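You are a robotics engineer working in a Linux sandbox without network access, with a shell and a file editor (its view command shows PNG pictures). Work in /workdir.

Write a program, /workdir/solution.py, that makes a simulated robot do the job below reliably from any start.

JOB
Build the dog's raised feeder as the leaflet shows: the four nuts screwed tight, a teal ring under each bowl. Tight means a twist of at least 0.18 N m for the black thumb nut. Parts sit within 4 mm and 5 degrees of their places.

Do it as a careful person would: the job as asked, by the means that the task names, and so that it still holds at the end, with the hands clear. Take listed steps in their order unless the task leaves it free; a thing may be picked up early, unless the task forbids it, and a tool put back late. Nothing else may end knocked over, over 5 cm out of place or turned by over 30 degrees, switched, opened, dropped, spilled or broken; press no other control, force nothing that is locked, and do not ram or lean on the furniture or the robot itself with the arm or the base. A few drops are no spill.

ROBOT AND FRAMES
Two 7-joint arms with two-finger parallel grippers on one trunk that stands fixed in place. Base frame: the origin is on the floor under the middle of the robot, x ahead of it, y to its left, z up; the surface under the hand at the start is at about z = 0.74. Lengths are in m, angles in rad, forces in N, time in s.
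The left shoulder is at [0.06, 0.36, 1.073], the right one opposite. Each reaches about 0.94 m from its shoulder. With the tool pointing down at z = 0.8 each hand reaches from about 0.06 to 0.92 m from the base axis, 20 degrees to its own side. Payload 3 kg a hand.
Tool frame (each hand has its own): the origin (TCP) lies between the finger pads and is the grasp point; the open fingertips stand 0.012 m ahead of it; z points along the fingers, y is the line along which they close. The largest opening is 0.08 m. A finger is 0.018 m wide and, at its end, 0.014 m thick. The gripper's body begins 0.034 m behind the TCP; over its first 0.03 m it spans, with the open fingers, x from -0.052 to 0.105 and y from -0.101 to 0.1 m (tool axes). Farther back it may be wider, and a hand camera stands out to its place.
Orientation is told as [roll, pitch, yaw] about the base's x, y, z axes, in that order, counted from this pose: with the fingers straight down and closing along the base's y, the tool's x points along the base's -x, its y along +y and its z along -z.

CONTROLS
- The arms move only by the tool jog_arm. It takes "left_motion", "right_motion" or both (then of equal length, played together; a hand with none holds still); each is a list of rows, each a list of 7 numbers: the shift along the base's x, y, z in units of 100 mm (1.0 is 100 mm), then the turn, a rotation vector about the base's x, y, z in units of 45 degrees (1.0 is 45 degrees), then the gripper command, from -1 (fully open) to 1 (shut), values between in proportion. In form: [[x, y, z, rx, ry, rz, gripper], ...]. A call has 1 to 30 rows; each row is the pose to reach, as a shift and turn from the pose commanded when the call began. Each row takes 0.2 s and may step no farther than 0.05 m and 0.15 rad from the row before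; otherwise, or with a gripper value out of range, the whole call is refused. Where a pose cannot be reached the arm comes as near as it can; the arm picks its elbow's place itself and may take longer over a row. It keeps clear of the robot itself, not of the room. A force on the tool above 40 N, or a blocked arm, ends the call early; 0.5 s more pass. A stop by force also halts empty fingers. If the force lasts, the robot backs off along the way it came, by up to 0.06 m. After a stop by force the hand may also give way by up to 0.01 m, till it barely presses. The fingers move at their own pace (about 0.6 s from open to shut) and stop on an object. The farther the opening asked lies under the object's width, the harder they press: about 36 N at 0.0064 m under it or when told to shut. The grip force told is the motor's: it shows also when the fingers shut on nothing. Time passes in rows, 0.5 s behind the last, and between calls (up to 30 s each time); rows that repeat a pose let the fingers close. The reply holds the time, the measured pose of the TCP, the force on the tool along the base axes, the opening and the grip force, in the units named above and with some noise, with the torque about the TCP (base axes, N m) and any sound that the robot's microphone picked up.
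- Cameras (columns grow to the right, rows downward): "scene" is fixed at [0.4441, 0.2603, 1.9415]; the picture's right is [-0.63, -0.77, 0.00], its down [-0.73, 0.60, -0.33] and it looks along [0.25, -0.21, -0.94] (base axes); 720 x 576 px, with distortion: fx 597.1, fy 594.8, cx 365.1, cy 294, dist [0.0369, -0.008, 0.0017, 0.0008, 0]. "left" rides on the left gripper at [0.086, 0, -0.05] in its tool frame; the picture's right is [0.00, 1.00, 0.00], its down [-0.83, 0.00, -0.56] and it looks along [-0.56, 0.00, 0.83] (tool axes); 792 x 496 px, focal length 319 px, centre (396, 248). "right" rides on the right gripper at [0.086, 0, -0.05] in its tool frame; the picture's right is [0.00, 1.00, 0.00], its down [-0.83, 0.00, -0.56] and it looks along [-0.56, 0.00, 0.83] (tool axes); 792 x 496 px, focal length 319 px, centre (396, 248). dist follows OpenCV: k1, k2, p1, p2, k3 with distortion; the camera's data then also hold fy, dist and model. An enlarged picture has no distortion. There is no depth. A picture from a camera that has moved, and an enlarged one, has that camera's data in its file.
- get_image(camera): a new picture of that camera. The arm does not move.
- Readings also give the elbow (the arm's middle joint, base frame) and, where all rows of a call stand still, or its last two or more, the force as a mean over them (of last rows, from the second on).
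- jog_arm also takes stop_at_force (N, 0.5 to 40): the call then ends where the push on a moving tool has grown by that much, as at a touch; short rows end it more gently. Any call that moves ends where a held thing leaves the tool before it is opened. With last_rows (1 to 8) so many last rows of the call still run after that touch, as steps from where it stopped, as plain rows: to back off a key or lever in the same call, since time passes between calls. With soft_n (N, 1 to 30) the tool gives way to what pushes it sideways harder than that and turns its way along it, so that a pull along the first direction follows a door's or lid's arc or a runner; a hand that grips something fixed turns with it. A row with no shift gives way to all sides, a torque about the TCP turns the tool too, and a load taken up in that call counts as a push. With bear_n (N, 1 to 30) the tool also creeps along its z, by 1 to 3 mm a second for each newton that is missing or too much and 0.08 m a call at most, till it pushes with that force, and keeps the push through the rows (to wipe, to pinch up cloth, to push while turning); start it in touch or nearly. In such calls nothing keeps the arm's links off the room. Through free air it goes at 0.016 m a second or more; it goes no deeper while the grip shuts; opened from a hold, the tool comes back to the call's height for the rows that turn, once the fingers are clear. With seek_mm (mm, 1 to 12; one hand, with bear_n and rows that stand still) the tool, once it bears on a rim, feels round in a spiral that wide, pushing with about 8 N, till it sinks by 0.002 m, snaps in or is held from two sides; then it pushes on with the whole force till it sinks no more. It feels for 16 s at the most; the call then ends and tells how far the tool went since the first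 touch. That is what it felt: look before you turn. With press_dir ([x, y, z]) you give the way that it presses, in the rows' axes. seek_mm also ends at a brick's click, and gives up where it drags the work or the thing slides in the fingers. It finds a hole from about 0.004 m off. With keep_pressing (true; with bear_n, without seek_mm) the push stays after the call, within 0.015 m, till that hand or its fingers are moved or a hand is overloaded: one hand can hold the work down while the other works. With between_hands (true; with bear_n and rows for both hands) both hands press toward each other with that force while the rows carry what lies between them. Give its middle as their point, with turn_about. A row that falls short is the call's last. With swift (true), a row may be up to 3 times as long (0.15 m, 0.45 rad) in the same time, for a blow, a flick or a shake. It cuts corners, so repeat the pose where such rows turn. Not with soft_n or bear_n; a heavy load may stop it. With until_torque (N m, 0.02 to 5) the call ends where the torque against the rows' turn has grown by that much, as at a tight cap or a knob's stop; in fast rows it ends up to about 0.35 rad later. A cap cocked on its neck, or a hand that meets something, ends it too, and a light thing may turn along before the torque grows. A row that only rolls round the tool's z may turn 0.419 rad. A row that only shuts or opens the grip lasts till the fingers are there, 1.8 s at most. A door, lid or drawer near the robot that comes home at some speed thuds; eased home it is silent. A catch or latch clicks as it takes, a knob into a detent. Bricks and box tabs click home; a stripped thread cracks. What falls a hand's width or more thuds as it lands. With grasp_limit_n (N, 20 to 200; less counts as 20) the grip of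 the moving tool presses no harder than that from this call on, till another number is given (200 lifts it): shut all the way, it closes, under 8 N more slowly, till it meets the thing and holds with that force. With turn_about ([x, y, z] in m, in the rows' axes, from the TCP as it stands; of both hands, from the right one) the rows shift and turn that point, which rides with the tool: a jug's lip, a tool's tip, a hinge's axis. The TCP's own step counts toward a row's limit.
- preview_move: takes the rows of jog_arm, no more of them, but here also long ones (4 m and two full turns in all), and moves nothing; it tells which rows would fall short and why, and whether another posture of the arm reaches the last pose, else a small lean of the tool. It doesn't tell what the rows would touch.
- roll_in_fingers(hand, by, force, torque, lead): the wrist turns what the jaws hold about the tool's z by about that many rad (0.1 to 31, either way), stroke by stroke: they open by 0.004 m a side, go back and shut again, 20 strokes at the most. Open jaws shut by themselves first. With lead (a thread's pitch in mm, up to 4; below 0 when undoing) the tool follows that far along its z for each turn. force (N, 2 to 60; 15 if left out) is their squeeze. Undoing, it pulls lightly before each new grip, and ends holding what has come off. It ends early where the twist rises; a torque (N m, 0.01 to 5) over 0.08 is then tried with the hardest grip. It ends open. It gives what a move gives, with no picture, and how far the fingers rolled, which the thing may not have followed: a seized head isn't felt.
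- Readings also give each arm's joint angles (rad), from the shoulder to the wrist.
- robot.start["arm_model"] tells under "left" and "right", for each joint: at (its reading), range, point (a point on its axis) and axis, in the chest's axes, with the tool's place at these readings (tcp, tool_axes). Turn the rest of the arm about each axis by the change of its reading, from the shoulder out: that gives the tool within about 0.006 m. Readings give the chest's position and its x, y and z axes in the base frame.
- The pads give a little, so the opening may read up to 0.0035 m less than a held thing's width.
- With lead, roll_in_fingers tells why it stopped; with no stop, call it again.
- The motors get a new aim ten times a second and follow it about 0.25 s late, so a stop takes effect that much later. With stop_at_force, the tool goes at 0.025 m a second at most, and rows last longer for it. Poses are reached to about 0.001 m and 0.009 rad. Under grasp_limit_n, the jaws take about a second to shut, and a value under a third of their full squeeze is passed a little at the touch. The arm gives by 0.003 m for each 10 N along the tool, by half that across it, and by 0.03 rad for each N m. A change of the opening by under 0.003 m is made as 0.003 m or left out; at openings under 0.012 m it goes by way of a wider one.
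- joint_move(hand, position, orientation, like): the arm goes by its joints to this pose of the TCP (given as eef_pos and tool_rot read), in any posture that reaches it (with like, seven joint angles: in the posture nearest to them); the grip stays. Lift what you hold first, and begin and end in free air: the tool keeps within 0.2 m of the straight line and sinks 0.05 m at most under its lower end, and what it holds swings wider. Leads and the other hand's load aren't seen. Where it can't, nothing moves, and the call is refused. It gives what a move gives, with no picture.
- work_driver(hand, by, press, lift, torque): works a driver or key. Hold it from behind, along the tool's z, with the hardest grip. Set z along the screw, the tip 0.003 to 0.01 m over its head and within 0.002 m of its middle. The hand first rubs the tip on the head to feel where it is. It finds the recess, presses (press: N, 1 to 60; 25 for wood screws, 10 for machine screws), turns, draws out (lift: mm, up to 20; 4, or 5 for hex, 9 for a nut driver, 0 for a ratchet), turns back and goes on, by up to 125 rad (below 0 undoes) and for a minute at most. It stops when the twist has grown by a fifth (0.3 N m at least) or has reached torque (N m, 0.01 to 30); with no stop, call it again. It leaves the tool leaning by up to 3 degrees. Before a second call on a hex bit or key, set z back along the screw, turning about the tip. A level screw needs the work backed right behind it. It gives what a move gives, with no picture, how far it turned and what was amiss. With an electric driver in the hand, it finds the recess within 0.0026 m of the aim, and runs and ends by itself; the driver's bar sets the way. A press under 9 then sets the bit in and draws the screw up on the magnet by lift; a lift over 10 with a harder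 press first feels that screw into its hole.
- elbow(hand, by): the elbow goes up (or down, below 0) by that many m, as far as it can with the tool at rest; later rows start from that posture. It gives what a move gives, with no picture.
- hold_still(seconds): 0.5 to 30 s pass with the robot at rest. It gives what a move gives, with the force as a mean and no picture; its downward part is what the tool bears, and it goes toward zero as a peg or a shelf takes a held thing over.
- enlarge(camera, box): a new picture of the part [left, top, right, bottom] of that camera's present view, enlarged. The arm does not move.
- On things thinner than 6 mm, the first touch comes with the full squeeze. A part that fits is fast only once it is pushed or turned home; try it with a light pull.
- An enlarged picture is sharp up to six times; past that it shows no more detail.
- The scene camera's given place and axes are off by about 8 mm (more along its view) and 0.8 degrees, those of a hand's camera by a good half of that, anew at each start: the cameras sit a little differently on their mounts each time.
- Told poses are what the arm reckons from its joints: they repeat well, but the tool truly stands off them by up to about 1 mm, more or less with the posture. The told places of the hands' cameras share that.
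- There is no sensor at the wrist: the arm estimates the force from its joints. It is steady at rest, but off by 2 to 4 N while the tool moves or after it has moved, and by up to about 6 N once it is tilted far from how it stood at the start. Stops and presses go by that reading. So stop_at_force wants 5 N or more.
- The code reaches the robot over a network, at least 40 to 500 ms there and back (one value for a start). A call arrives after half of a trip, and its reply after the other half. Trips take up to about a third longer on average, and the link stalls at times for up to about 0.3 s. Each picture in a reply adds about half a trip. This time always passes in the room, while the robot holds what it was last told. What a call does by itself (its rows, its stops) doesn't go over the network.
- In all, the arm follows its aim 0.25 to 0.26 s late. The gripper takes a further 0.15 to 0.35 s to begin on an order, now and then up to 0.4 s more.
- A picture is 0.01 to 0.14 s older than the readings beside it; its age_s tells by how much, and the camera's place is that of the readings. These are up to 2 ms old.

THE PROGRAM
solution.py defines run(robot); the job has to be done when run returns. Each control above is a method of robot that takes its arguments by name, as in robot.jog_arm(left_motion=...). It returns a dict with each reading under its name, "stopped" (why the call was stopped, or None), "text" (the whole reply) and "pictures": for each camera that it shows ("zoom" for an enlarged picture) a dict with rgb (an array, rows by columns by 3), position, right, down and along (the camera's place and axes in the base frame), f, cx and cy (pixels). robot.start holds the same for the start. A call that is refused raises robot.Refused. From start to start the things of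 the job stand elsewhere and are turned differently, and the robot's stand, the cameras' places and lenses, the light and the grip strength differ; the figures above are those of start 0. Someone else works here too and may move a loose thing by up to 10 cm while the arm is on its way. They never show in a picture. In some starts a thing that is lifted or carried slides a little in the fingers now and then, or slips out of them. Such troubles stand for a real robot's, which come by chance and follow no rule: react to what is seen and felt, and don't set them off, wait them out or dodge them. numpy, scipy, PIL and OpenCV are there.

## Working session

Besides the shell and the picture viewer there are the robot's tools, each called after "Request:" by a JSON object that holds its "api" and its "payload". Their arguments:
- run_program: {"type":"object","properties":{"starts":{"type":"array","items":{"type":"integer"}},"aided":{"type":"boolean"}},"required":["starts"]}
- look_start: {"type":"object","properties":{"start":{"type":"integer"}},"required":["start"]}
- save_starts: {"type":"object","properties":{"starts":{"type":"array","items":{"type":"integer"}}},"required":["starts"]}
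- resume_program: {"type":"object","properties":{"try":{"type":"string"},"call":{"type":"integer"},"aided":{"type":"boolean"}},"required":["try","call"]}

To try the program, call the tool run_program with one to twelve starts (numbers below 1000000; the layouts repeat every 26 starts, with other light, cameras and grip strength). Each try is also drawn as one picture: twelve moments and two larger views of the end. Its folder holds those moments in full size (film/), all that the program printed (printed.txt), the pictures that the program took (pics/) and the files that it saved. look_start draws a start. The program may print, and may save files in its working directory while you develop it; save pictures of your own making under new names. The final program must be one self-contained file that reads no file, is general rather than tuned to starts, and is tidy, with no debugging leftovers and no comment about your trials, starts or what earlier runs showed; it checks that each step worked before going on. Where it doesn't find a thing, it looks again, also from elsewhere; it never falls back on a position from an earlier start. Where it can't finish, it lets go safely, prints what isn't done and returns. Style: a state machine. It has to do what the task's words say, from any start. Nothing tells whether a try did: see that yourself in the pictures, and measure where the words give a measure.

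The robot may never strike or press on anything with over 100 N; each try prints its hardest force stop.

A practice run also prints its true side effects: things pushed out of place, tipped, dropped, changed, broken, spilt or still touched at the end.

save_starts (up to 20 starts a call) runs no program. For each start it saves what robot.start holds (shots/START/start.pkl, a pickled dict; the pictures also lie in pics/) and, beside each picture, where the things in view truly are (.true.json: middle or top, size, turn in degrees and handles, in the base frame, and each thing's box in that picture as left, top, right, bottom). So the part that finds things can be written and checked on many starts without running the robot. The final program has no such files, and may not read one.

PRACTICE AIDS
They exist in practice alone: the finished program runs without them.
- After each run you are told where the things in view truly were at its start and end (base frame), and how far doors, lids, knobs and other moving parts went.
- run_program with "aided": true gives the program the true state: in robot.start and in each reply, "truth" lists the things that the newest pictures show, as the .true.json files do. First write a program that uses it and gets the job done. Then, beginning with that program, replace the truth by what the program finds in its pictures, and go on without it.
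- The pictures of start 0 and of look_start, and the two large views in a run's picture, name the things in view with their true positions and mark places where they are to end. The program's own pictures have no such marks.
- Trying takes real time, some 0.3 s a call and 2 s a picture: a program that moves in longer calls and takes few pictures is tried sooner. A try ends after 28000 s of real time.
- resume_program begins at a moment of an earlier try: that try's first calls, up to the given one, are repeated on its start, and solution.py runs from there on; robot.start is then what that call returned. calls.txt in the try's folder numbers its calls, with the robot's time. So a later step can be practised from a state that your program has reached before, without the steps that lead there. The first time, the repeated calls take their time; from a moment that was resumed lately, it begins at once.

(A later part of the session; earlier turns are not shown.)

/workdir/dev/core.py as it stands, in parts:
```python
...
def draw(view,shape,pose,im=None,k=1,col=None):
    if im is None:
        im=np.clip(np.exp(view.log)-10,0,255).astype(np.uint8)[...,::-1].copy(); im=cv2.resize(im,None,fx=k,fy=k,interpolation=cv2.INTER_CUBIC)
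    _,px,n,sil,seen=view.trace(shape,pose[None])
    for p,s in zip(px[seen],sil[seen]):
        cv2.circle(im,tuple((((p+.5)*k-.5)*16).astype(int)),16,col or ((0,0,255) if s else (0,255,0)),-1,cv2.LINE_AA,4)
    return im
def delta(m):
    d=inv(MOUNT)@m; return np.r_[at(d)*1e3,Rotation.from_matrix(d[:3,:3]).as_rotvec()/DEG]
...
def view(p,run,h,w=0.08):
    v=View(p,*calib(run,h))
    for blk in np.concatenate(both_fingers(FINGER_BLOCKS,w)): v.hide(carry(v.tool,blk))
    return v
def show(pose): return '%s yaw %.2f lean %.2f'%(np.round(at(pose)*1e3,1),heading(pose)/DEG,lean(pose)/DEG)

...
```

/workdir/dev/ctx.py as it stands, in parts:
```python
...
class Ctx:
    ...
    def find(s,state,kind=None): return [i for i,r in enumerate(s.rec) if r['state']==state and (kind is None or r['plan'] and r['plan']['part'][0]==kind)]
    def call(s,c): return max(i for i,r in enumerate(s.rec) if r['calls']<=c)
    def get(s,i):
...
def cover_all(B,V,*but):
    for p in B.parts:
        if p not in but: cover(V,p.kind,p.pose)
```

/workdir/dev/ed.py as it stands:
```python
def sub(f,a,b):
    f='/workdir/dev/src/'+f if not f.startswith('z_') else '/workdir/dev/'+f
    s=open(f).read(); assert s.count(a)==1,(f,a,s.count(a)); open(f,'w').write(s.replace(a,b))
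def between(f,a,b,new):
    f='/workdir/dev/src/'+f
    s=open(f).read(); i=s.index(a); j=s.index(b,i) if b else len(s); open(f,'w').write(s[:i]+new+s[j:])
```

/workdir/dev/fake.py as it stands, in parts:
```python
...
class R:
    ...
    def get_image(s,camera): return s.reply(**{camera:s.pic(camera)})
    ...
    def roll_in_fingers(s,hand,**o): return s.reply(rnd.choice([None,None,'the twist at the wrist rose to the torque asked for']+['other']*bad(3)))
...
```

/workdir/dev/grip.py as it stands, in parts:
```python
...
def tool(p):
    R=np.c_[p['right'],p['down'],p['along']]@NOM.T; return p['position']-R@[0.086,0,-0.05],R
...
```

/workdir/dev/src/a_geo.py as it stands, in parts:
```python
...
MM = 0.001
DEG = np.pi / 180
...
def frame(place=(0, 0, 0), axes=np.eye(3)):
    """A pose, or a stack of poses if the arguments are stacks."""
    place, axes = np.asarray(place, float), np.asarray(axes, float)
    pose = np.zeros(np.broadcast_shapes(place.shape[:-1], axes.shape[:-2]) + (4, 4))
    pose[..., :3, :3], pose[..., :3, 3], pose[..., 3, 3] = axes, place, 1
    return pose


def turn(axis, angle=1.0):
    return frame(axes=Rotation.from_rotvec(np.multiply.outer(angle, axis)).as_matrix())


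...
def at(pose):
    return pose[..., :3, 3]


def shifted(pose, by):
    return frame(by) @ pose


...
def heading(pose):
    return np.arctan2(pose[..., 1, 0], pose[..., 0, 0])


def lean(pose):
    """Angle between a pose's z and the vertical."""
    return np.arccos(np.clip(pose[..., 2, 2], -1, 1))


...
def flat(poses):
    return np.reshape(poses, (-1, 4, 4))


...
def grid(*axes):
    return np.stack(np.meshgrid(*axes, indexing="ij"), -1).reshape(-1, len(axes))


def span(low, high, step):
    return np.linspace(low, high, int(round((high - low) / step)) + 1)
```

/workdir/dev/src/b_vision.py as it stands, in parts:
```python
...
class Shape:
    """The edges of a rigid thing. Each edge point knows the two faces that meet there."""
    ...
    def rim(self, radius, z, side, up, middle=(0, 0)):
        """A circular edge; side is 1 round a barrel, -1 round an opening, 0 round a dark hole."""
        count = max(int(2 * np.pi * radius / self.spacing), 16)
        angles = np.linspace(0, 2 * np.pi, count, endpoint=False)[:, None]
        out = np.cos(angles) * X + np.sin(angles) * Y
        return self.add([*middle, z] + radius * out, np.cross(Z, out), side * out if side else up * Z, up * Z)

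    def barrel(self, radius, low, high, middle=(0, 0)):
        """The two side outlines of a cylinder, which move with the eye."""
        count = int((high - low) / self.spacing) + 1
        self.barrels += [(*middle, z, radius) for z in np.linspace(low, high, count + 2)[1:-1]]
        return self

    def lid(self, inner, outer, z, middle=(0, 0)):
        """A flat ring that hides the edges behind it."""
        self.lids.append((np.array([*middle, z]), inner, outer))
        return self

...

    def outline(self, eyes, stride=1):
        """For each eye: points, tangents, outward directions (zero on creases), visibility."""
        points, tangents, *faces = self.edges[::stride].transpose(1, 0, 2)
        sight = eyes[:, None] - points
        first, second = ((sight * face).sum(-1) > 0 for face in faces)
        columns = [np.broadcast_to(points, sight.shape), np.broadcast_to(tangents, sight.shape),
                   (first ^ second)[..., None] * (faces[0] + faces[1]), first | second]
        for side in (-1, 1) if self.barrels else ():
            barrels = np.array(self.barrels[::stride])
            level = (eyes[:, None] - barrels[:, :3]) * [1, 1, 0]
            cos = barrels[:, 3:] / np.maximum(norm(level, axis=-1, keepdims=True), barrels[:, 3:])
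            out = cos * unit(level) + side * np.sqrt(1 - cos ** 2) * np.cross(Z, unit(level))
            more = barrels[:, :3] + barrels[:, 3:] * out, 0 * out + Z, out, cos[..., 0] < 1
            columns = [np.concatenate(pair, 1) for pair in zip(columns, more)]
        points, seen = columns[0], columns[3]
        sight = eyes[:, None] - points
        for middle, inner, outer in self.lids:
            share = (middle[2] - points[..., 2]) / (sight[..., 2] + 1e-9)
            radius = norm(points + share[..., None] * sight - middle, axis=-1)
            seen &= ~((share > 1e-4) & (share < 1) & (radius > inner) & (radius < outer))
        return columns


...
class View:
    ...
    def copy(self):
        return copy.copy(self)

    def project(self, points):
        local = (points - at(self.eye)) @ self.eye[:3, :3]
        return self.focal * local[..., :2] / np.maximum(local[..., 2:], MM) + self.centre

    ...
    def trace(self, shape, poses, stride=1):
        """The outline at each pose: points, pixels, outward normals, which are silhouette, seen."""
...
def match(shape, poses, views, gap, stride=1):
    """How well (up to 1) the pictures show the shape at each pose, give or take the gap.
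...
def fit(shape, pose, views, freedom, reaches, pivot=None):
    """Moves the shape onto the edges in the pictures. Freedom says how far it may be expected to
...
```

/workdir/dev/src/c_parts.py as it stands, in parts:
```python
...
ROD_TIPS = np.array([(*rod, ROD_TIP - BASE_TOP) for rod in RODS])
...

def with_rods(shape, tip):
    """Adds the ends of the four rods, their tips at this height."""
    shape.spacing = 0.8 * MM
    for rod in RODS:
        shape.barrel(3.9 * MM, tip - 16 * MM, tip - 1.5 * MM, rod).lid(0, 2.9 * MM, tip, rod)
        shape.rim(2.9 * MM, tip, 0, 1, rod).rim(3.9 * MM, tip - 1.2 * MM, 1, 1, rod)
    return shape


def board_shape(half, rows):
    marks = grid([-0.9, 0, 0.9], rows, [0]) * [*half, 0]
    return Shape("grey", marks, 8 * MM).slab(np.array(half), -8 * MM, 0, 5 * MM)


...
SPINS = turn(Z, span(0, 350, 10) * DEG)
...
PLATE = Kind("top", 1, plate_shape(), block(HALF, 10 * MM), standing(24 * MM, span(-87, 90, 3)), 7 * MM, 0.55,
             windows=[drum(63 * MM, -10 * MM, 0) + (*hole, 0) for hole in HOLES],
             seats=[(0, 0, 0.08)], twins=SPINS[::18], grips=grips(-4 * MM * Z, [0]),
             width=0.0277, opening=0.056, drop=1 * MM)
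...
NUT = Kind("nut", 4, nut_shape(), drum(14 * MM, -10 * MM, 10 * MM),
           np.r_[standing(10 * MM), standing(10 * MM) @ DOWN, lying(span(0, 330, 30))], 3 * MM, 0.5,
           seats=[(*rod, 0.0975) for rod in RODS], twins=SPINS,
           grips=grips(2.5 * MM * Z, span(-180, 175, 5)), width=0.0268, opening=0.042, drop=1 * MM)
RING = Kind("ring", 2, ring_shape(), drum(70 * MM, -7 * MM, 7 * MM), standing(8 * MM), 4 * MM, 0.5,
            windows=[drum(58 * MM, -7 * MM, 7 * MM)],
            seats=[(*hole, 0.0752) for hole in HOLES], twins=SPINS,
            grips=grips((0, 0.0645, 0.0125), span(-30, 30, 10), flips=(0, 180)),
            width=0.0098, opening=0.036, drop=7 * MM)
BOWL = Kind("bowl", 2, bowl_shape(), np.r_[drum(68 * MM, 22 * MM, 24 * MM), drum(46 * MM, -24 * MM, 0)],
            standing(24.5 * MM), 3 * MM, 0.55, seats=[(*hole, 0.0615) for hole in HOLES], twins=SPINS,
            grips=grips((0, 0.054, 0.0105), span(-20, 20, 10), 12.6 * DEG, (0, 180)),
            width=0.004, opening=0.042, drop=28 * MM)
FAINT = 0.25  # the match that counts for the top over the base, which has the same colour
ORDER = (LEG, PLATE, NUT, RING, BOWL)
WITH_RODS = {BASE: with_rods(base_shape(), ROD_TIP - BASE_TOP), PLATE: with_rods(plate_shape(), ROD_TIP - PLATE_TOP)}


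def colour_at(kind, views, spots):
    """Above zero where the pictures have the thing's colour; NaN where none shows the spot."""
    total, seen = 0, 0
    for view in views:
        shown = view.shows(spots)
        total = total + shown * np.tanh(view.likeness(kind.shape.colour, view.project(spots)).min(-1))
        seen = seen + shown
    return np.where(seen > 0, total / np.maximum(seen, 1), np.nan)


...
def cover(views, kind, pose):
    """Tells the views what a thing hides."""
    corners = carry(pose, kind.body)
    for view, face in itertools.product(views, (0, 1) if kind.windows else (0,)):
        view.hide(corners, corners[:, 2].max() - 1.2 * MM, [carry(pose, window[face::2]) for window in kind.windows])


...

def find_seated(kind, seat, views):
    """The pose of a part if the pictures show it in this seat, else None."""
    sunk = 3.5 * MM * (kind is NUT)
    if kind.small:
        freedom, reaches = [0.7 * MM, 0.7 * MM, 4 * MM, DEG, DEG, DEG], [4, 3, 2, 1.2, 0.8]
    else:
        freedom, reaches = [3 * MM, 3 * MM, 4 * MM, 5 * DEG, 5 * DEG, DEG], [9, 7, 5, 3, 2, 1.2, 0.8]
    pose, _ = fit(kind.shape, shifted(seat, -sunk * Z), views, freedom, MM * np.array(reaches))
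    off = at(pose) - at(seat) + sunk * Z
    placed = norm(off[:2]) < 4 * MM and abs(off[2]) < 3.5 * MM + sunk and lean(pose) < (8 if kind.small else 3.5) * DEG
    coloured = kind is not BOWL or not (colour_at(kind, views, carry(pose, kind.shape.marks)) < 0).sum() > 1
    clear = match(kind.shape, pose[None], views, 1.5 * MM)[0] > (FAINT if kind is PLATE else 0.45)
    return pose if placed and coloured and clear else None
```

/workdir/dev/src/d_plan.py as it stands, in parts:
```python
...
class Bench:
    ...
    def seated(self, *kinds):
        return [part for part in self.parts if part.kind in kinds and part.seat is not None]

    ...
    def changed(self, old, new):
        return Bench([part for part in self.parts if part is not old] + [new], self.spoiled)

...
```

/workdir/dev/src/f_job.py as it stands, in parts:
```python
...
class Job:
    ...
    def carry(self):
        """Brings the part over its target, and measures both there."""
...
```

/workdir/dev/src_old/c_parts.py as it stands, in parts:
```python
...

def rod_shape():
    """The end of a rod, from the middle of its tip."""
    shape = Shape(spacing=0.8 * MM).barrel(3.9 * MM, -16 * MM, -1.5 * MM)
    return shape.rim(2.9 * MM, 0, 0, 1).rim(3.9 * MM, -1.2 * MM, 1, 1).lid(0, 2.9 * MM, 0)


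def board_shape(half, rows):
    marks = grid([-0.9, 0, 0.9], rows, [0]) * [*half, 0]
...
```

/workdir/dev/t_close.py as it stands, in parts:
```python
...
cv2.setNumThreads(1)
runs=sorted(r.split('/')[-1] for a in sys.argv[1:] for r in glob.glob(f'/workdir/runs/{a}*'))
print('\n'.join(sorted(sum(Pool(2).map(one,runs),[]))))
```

View /workdir/runs/016_start83/film.png

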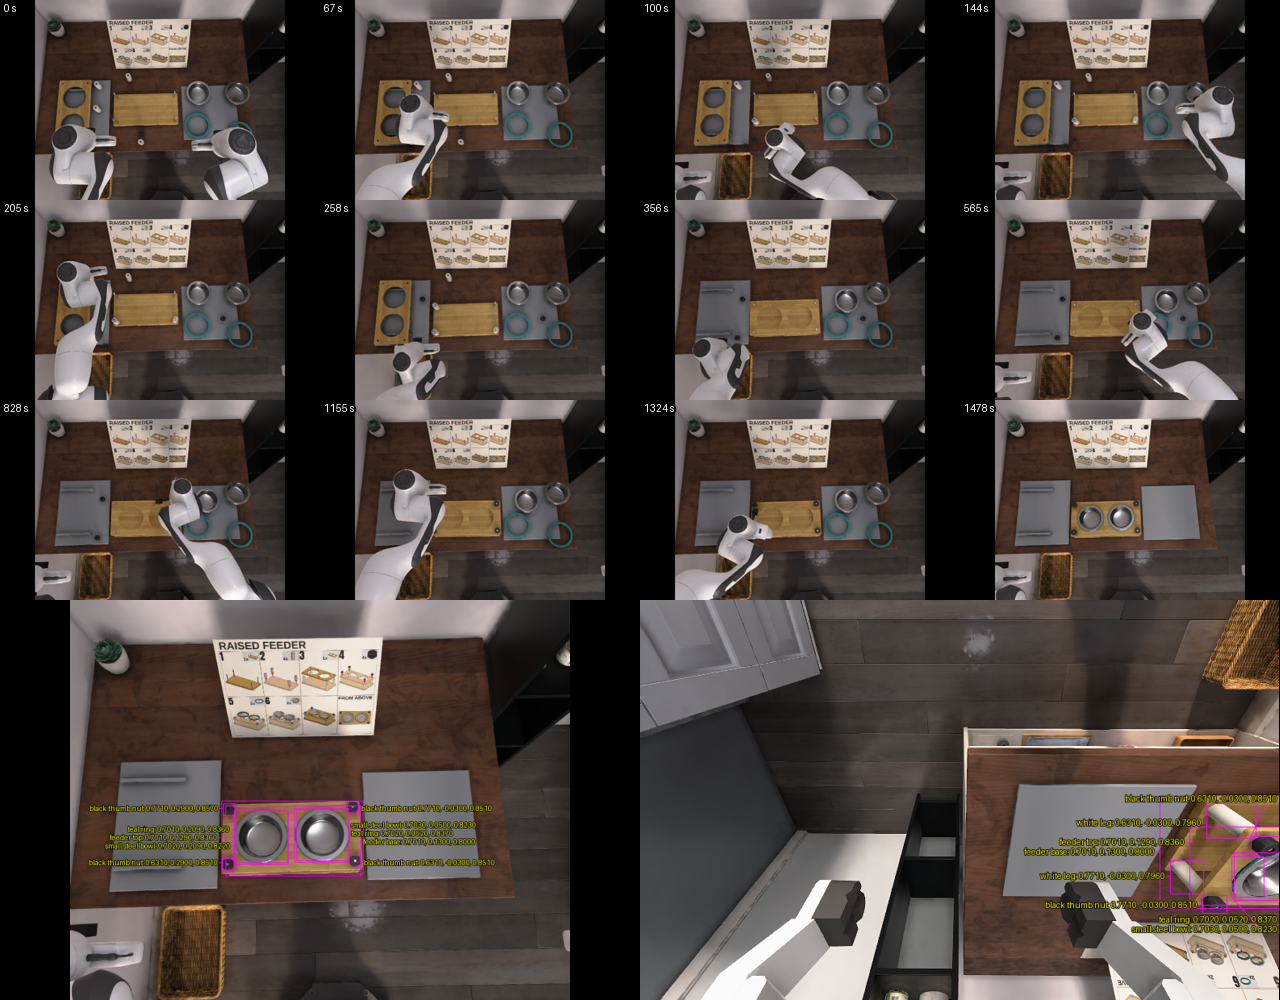

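```bash
cd /workdir/dev; sed -n '/FETCH t930/,/FETCH t1043/p' ../runs/016_start83/log.txt | cut -c1-250; cat > t_fr.py <<'EOF'
from ctx import *
import sys
ims=[]
for a in sys.argv[1:]:
    run,c=a.split(':'); C=Ctx(run); i=C.call(int(c)); B,P,V=C.get(i); st=C.rec[i]['state']
    but=[]
    if st=='carry': cover(V,P.part.kind,V[0].tool@P.hold); but=[P.part]
    if st=='release': B=B.changed(P.part,P.target); V=V[:1]
    if st=='tighten': V=V[:1]
    slab=(B.seated(PLATE) or [B.base])[0]; cover_all(B,V,slab,*but)
    fr=[5*MM,5*MM,.5*MM,.1*DEG,.1*DEG,1.5*DEG]
    p1,f1=fit(slab.kind.shape,slab.pose,V[:1],fr,MM*np.array([7,5,3,2]))
    p2,f2=fit(WITH_RODS[slab.kind],p1,V,fr,MM*np.array([2.5,1.5,1,.6]))
    print(a,st,V[0].hand,show(slab.pose),'|',show(p1),round(f1,2),'|',show(p2),round(f2,2),'cast',np.round(V[0].cast,2),'mount',delta(C.rec[i]['lenses'][V[0].hand][0]).round(1))
    ims+=[draw(v,WITH_RODS[slab.kind],p2) for v in (V[0],V[-1])]
h=ims[0].shape[0]; ims=[cv2.resize(m,ims[0].shape[1::-1]) for m in ims]
cv2.imwrite('s1.png',np.vstack([np.hstack(ims[k:k+2]) for k in range(0,len(ims),2)]))
EOF
python t_fr.py 016_start83:337 016_start90:47
```

```text
FETCH t930 c326 left nut [0.613 0.398 0.758] -> 1 [0.779 0.29  0.858] cost 2.1 tilt 0
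   part nut score 0.91 moved [0.  0.8 0.1] err [0.8 0.6 0.1] tilt 0/0.0
   hold nut 0.87 moved [-0.9  0.   0.8] rot [ 0.   0.1 -0. ] err [ 0.6 -0.4 -0.5] tilt 0/0.3 | planned err [0.  0.3 0.3] tilt 0/0.2
   frame 0.27 moved [-1.2 -6.2  0. ] -0.10 err [ 1.4 -3.5  0. ] tilt 0/0.0 dyaw -0.3
     | 344 jog_arm stopped in row 9 (left hand): the force on the tool changed by as much as was asked; the commanded pose now li {'l': ([0.7782, 0.284, 0.8775], [0.6, -0.6, 1.5])}
   feel short 6.3
     | 345 jog_arm the left tool went since the first touch: [-0.0027, 0.0041, -0.0108] ; stopped in row 3 (left hand): it sank and bears again, or is held from two sides; the commanded pose is now th {'l': ([0.775, 0.2882, 0.8669], [0.3, -0.4, 1.8])
   frame 0.42 moved [-3.2  0.5  0. ] 1.27 err [-1.8 -3.   0. ] tilt 0/0.0 dyaw 1.0
   seated nut False 0.12 0.09 [ 0.3  0.  -1. ] err [-4.5 -2.1 -0.9] tilt 0/0.1
TROUBLE release the nut does not sit in its place t970 c349
RECOVER t970 c349
SURVEY t972 c350
   seated nut True 0.55 0.71 [1.2 0.2 0.7] err [-0.7 -0.5  0.8] tilt 0/0.3
   found 8 BA(703,128,761) l0(634,288,796) l1(774,287,796) l2(632,-32,796) l3(772,-33,796) TO0(703,128,841) n1(774,287,858) n2(632,-32,858) n3(772,-33,858) b(841,-376,772) b(802,-205,772) r(668,-148,756) r(614,-376,753,L4) PA(764,484,748) BO(745,-226
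TIGHTEN t985 c362
   frame 0.49 moved [2.1 1.2 0. ] -1.06 err [ 2.1 -0.1  0. ] tilt 0/0.0 dyaw -0.4
   seated nut True 0.65 0.93 [-0.6  0.6 -3. ] err [ 2.5 -0.3 -2.9] tilt 0/0.8
     | 370 roll_in_fingers fingers rolled: 5.498 ; strokes: 5 ; stopped: the twist at the wrist rose to the torque asked for {'l': ([0.7756, 0.2876, 0.8602], [1.8, -1.0, 1.2])}
   frame 0.48 moved [0.5 0.2 0. ] -0.00 err [1.5 0.1 0. ] tilt 0/0.0 dyaw -0.4
   seated nut True 0.63 0.91 [-0.6  0.6 -3.9] err [ 2.9 -0.1 -2.8] tilt 0/0.9
FETCH t1043 c376 left nut [0.83  0.379 0.758] -> 0 [0.64  0.291 0.858] cost 2.2 tilt 0
016_start83:337 carry left [705.6 131.7 840.6] yaw -1.21 lean 0.00 | [704.5 125.6 840.7] yaw -1.32 lean 0.01 0.41 | [704.4 125.5 840.8] yaw -1.31 lean 0.03 0.27 cast [-0.  0.] mount [-1.1  1.3  0.8  0.2  0.1  0.1]
016_start90:47 carry left [763.4 186.  760.6] yaw 0.05 lean 0.00 | [763.6 181.6 760.4] yaw -0.06 lean 0.03 0.88 | [763.7 181.  760. ] yaw -0.07 lean 0.06 0.51 cast [-0.03 -0.02] mount [-4.3  0.2 -2.  -0.5 -0.3 -0.2]
```

View /workdir/dev/s1.png

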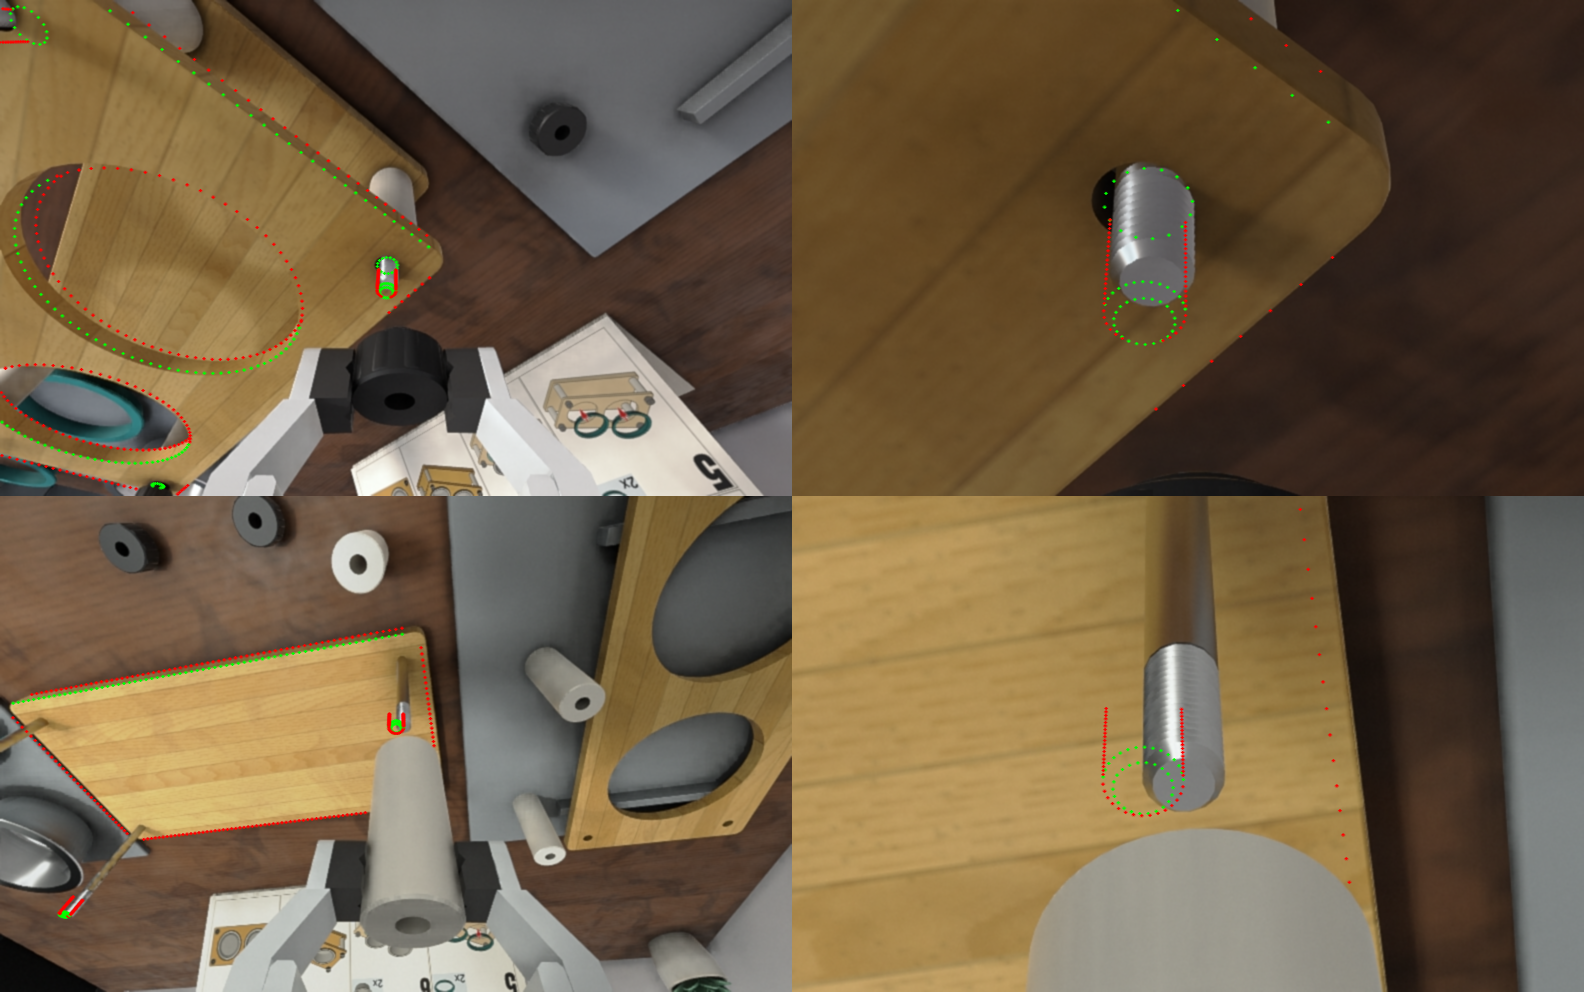

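```bash
cd /workdir/runs/016_start83; sed -n '366,373p' calls.txt | cut -c1-200; ls pics | tail -6; sed -n '/FETCH t198/,/FETCH t2[5-9]/p' ../016_start98/log.txt | cut -c1-420 | head -12
cat > /workdir/solution.py <<'EOF'
import numpy as np
def run(robot):
    def nut(tag,r):
        p=robot.get_image(camera='scene'); q=robot.get_image(camera='left')
        T=[t for t in q['truth']+p['truth'] if t['name']=='black thumb nut' and t['centre'][0]>0.75 and 0.25<t['centre'][1]<0.32]
        x=[l for l in r['text'].split('\n') if l and not l.startswith(('clock','left_','right_','chest','left joints'))]
        print(tag,x,r['left_eef_pos'],r['left_tool_rot'],r['left_width'],r['left_contact_force'],r['left_torque'],r['left_joint angles'],[(t['centre'],t['yaw'],t['tilt']) for t in T[:1]])
    nut('start',robot.start)
    nut('fwd',robot.roll_in_fingers(hand='left',by=4,force=15,torque=0.3,lead=1.25))
    nut('back',robot.roll_in_fingers(hand='left',by=-4,force=15,torque=0.6,lead=-1.25))
    nut('fwd',robot.roll_in_fingers(hand='left',by=12,force=15,torque=0.3,lead=1.25))
EOF
```

```text
366 995.2 s get_image
367 995.6 s enlarge
368 997.3 s jog_arm
369 999.5 s jog_arm
370 1035.6 s roll_in_fingers
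371 1036.5 s jog_arm
372 1038.3 s jog_arm
373 1041.8 s joint_move
598_right.json
598_right.png
601_left.json
601_left.png
602_right.json
602_right.png
FETCH t198 c114 left nut [0.925 0.254 0.75 ] -> None [0.857 0.458 0.758] cost 5.8 tilt 35
   part nut score 0.89 moved [-0.2  1.5 -0. ] err [-0.9 -0.6 -0. ] tilt 0/0.0
TROUBLE fetch the fingers missed the nut t214 c121
RECOVER t214 c121
SURVEY t219 c123
   seated leg True 0.92 0.93 [-0.3 -0.6 -0.1] err [-0.2 -0.8 -0.5] tilt 0/0.3
   seated leg True 0.88 0.9 [-0.3  0.1  1.9] err [-0.6 -0.   1.5] tilt 0/0.3
   seated leg True 0.8 0.81 [-0.2  0.8  2.4] err [-1.5 -0.1  2. ] tilt 0/0.8
   found 8 BA(705,185,761) l0(635,345,796) l2(636,25,796) l3(776,25,796) TO(760,586,772) b(822,-135,772) b(858,-339,771,L10) r(666,-96,756) r(667,-252,756) PA(761,538,748) BO(744,-175,748) l(549,354,754,L89) n(593,442,758) n(669,467,758) n(695,433,758) n(860,322,750)
FETCH t234 c135 left nut [0.86  0.322 0.75 ] -> None [0.864 0.415 0.758] cost 2.2 tilt 10
   part nut score 0.92 moved [ 1.4  0.8 -0.1] err [-0.3  0.1 -0.1] tilt 0/0.0
   hold nut 0.86 moved [-0.6  0.   0.1] rot [ 0.   0.1 -0. ] err [-0.8 -0.1  0.2] tilt 0/0.3 | planned err [-1.4 -0.2  0.2] tilt 0/0.2
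```

Request:
{"api": "resume_program", "payload": {"try": "016_start83", "call": 370, "aided": true}}

```text
start 83: the program ran to its end; ended at 1079 s after 11 calls; force stops 0; side effects: none; picture: runs/017_start83/film.png
truly, at the start (base frame, m): feeder base middle [0.765, 0.135, 0.8], turned -90.0 degrees; feeder top middle [0.763, 0.533, 0.767], turned 0.0 degrees; white leg middle [0.903, 0.4, 0.783], turned 180.0 degrees; white leg middle [0.768, 0.399, 0.783], turned 119.0 degrees; white leg middle [0.951, 0.229, 0.775], turned -3.0 degrees; white leg middle [0.583, 0.16, 0.775], turned 99.0 degrees; teal ring middle [0.667, -0.147, 0.755], turned 90.0 degrees; small steel bowl middle [0.845, -0.161, 0.772], turned 61.0 degrees; teal ring middle [0.613, -0.376, 0.753], turned 152.0 degrees; small steel bowl middle [0.84, -0.376, 0.772], turned 109.0 degrees; black thumb nut middle [0.55, 0.434, 0.75], turned -22.0 degrees; black thumb nut middle [0.598, 0.31, 0.75], turned -56.0 degrees; black thumb nut middle [0.634, 0.16, 0.75], turned -170.0 degrees; black thumb nut middle [0.568, 0.358, 0.751], turned -174.0 degrees; grey parts board middle [0.763, 0.485, 0.751], turned 0.0 degrees; grey bowl board middle [0.745, -0.225, 0.744], turned -90.0 degrees
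truly, at the end (base frame, m): feeder base middle [0.704, 0.13, 0.8], turned -91.0 degrees; feeder top middle [0.703, 0.129, 0.839], turned 89.0 degrees; white leg middle [0.776, 0.289, 0.796], turned 159.0 degrees; white leg middle [0.635, 0.29, 0.796], turned 104.0 degrees; white leg middle [0.772, -0.032, 0.796], turned -33.0 degrees; white leg middle [0.631, -0.029, 0.796], turned 78.0 degrees; teal ring middle [0.667, -0.147, 0.755], turned 90.0 degrees; small steel bowl middle [0.801, -0.204, 0.772], turned 62.0 degrees; teal ring middle [0.613, -0.376, 0.753], turned 152.0 degrees; small steel bowl middle [0.84, -0.376, 0.772], turned 109.0 degrees; black thumb nut middle [0.632, -0.029, 0.851], turned 2.0 degrees; black thumb nut middle [0.83, 0.38, 0.758], turned -17.0 degrees; black thumb nut middle [0.772, -0.031, 0.851], turned -104.0 degrees; black thumb nut middle [0.776, 0.289, 0.857], turned 166.0 degrees; grey parts board middle [0.763, 0.485, 0.751], turned 0.0 degrees; raised feeder leaflet middle [1.113, 0.099, 0.873], turned -90.0 degrees
start ['fingers rolled: 5.498', 'strokes: 5', 'stopped: the twist at the wrist rose to the torque asked for'] [0.7754, 0.2875, 0.8601] [0.0, 0.0, -2.042] 0.0436 [1.8, -1.0, 1.2] [0.16, 0.19, 0.0] [0.161, 0.775, -0.075, 1.47, 0.066, 0.901, -1.977] [([0.776, 0.288, 0.857], 163.0, 0)]
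fwd ['fingers rolled: 0.017', 'strokes: 2', 'stopped: the twist at the wrist rose to the torque asked for'] [0.7758, 0.2884, 0.8602] [-0.002, 0.0, -2.206] 0.0425 [0.2, -1.0, 0.3] [0.23, -0.16, -0.02] [0.129, 0.773, -0.037, 1.47, 0.031, 0.901, -2.122] [([0.776, 0.288, 0.857], 162.0, 0)]
back ['fingers rolled: -3.997', 'strokes: 2'] [0.776, 0.2884, 0.8611] [0.0, -0.002, 1.794] 0.0418 [-0.1, -1.7, 0.1] [0.18, -0.08, 0.01] [0.588, 0.901, -0.651, 1.443, 0.595, 1.0, 1.588] [([0.776, 0.289, 0.858], 31.0, 0)]
fwd ['fingers rolled: 3.718', 'strokes: 3', 'stopped: the twist at the wrist rose to the torque asked for'] [0.7758, 0.2882, 0.8602] [0.002, 0.002, -1.064] 0.0418 [0.6, 0.0, 0.4] [0.05, 0.04, 0.05] [0.161, 0.773, -0.077, 1.47, 0.066, 0.901, -0.998] [([0.776, 0.289, 0.857], 166.0, 0)]
```

```bash
cd /workdir/dev; python - <<'EOF'
from ed import *
sub('b_vision.py',"    def outline(self","""    def around(self, point, radius):
        \"\"\"The piece of the shape that lies within a level distance of a point.\"\"\"
        piece = copy.copy(self)
        piece.edges = self.edges[norm((self.edges[:, 0] - point)[:, :2], axis=1) < radius]
        return piece

    def outline(self""")
between('c_parts.py','def with_rods','def board_shape','''def rod_shape():
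    """The end of a rod, from its tip."""
    shape = Shape(spacing=0.8 * MM).barrel(3.9 * MM, -12 * MM, -1.5 * MM).lid(0, 2.9 * MM, 0)
    return shape.rim(2.9 * MM, 0, 0, 1).rim(3.9 * MM, -1.2 * MM, 1, 1)


''')
between('c_parts.py','WITH_RODS =','\n\n\ndef colour_at','ROD = rod_shape()')
between('c_parts.py','def find_seated',None,'''def find_rod(tip, views):
    """Where the tip of a rod is seen near a point; that point if it is not seen."""
    poses = frame(tip + grid(*[span(-7, 7, 0.7)] * 2, [0]) * MM)
    best = poses[match(ROD, poses, views, 0.6 * MM).argmax()]
    pose, found = fit(ROD, best, views, [2 * MM, 2 * MM, 0.2 * MM, 0, 0, 0], MM * np.array([1, 0.6, 0.4]))
    return at(pose) if found > 0.5 else tip


def find_slab(slab, views, spot):
    """The level pose of the base or the top, most exact near a spot; None if it is not seen."""
    freedom = [5 * MM, 5 * MM, 0.5 * MM, 0.1 * DEG, 0.1 * DEG, 1.5 * DEG]
    if sum(view.trace(slab.kind.shape, slab.pose[None])[-1].sum() for view in views) < 30:
        return slab.pose
    pose, found = fit(slab.kind.shape, slab.pose, views, freedom, MM * np.array([7, 5, 3, 2]))
    piece = slab.kind.shape.around(carry(inv(pose), spot[None]), 0.11)
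    pose, near = fit(piece, pose, views, freedom[:5] + [0.3 * DEG], MM * np.array([5, 3, 2, 1, 0.7]), frame(spot))
    return frame((*at(pose)[:2], at(slab.pose)[2])) @ turn(Z, heading(pose)) if max(found, near) > 0.36 else None


def find_seated(kind, seat, views):
    """Whether the pictures show a part in this seat, and not just cocked over it."""
    shifts = MM * grid(*[span(-6, 6, 2)] * 2, [0, -3.5, -7] if kind is NUT else [0])
    poses, tilt = shifted(seat, shifts), DEG if kind.small else 4 * DEG
    if kind is RING:
        cocked = turn(SPINS[::3, :3, 0] * 5.8 * DEG)
        poses = np.r_[poses, flat(shifted(seat @ cocked, (shifts[::2] + 6 * MM * Z)[:, None]))]
    best = poses[match(kind.shape, poses, views, 1.5 * MM, 3).argmax()]
    freedom = [2 * MM, 2 * MM, MM if kind.small else 3 * MM, tilt, tilt, DEG]
    pose, _ = fit(kind.shape, best, views, freedom, MM * np.array([4, 3, 2, 1.2, 0.8]))
    off = at(pose) - at(seat)
    placed = norm(off[:2]) < 9 * MM and (kind.small or off[2] < 4 * MM and lean(pose) < 3.5 * DEG)
    coloured = kind is not BOWL or (colour_at(kind, views, carry(pose, kind.shape.marks)) < 0).sum() < 2
    return placed and coloured and match(kind.shape, pose[None], views, 1.5 * MM)[0] > (FAINT if kind is PLATE else 0.5)
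''')
EOF
cat > t_rod.py <<'EOF'
from ctx import *
import sys
from multiprocessing import Pool
def one(run):
    C=Ctx(run); R=[]
    for i in C.find('carry'):
        B,P,V=C.get(i); k=P.part.kind
        if not V or not P.onto_rods: continue
        cover(V,k,V[0].tool@P.hold); slab=(B.seated(PLATE) or [B.base])[0]; cover_all(B,V,slab,P.part)
        old=carry(B.base.pose,ROD_TIPS); pose=find_slab(slab,V[:1],at(P.target.pose))
        if pose is None: R.append((run,i,'NONE',None)); continue
        base=pose@inv(slab.pose)@B.base.pose
        for n,s in enumerate([1,3] if k is PLATE else [P.target.seat]):
            tip=carry(base,ROD_TIPS)[s]; poses=frame(tip+grid(*[span(-7,7,.7)]*2,[0])*MM); m=match(ROD,poses,V[1:],.6*MM); best=poses[m.argmax()]
            p,f=fit(ROD,best,V[1:],[2*MM,2*MM,.2*MM,0,0,0],MM*np.array([1,.6,.4]))
            second=m[norm(at(poses)-at(best),axis=1)>2*MM].max()
            v=V[1+n] if k is PLATE else V[-1]; im=draw(v,ROD,p); c=v.project(at(p)[None])[0]; r=int(v.focal*0.011/norm(at(p)-at(v.eye)))
            im=cv2.resize(cv2.getRectSubPix(im,(2*r,2*r),tuple(map(float,c))),(130,130),interpolation=cv2.INTER_AREA)
            R.append((run,i,(k.name,m.max(),second,f,norm(at(p)-tip)*1e3,norm(at(p)-old[s])*1e3),im))
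    return R
cv2.setNumThreads(1)
runs=sorted(r.split('/')[-1] for a in sys.argv[1:] for r in glob.glob(f'/workdir/runs/{a}*'))
R=sum(Pool(2).map(one,runs),[]); print([r[:2] for r in R if r[3] is None]); R=[r for r in R if r[3] is not None]
A=np.array([r[2][1:] for r in R]); print(len(R),'match/second/found/shift from slab/from old: percentiles 0,5,50,95,100'); print(np.percentile(A,[0,5,50,95,100],axis=0).round(2).T)
R.sort(key=lambda r:min(r[2][3]-.5,r[2][1]-r[2][2],(3-r[2][4])/10)); R=R[:24]
for r in R: print(r[0][4:],r[1],r[2][0],np.round(r[2][1:],2))
cv2.imwrite('s1.png',np.vstack([np.hstack([r[3] for r in R[k:k+8]]) for k in (0,8,16)]))
EOF
export OMP_NUM_THREADS=1 OPENBLAS_NUM_THREADS=1; time python t_rod.py 014 016
```

```text
[]
119 match/second/found/shift from slab/from old: percentiles 0,5,50,95,100
[[0.64 0.82 0.92 0.96 0.97]
 [0.02 0.73 0.85 0.91 0.95]
 [0.   0.82 0.94 0.99 1.  ]
 [0.02 0.2  0.82 5.25 9.17]
 [0.09 0.32 1.04 5.24 9.36]]
start84 62 nut [0.86 0.02 0.   9.17 9.17]
start81 69 nut [0.92 0.92 0.84 8.7  9.36]
start98 14 leg [0.86 0.85 0.78 7.84 8.34]
start0 37 leg [0.77 0.75 0.69 7.6  6.93]
start81 76 nut [0.95 0.95 0.77 6.04 5.87]
start46 14 leg [0.86 0.85 0.79 5.36 5.28]
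start86 41 top [0.9  0.86 0.94 5.23 5.23]
start83 68 nut [0.94 0.76 0.9  4.83 3.99]
start89 36 top [0.92 0.88 0.94 4.32 4.32]
start83 77 nut [0.9  0.73 0.9  3.98 2.96]
start86 41 top [0.93 0.88 1.   3.92 3.92]
start89 48 nut [0.89 0.82 0.94 3.24 3.18]
start0 42 top [0.82 0.73 0.94 3.16 3.38]
start81 45 top [0.78 0.78 0.92 1.04 1.23]
start89 62 nut [0.84 0.83 0.92 2.91 3.21]
start89 36 top [0.93 0.88 0.98 2.96 2.96]
start37 38 top [0.92 0.91 0.99 1.23 2.15]
start89 31 leg [0.92 0.91 0.92 1.46 1.46]
start37 61 nut [0.83 0.82 0.89 0.81 0.59]
start98 59 nut [0.9  0.89 0.97 1.65 1.51]
start81 57 nut [0.94 0.91 0.96 1.55 0.32]
start46 31 leg [0.96 0.93 0.99 0.78 0.88]
start84 36 top [0.94 0.91 1.   1.03 1.02]
start37 55 nut [0.94 0.91 0.95 1.14 2.22]
real	0m9.474s
user	0m16.568s
sys	0m0.555s
```

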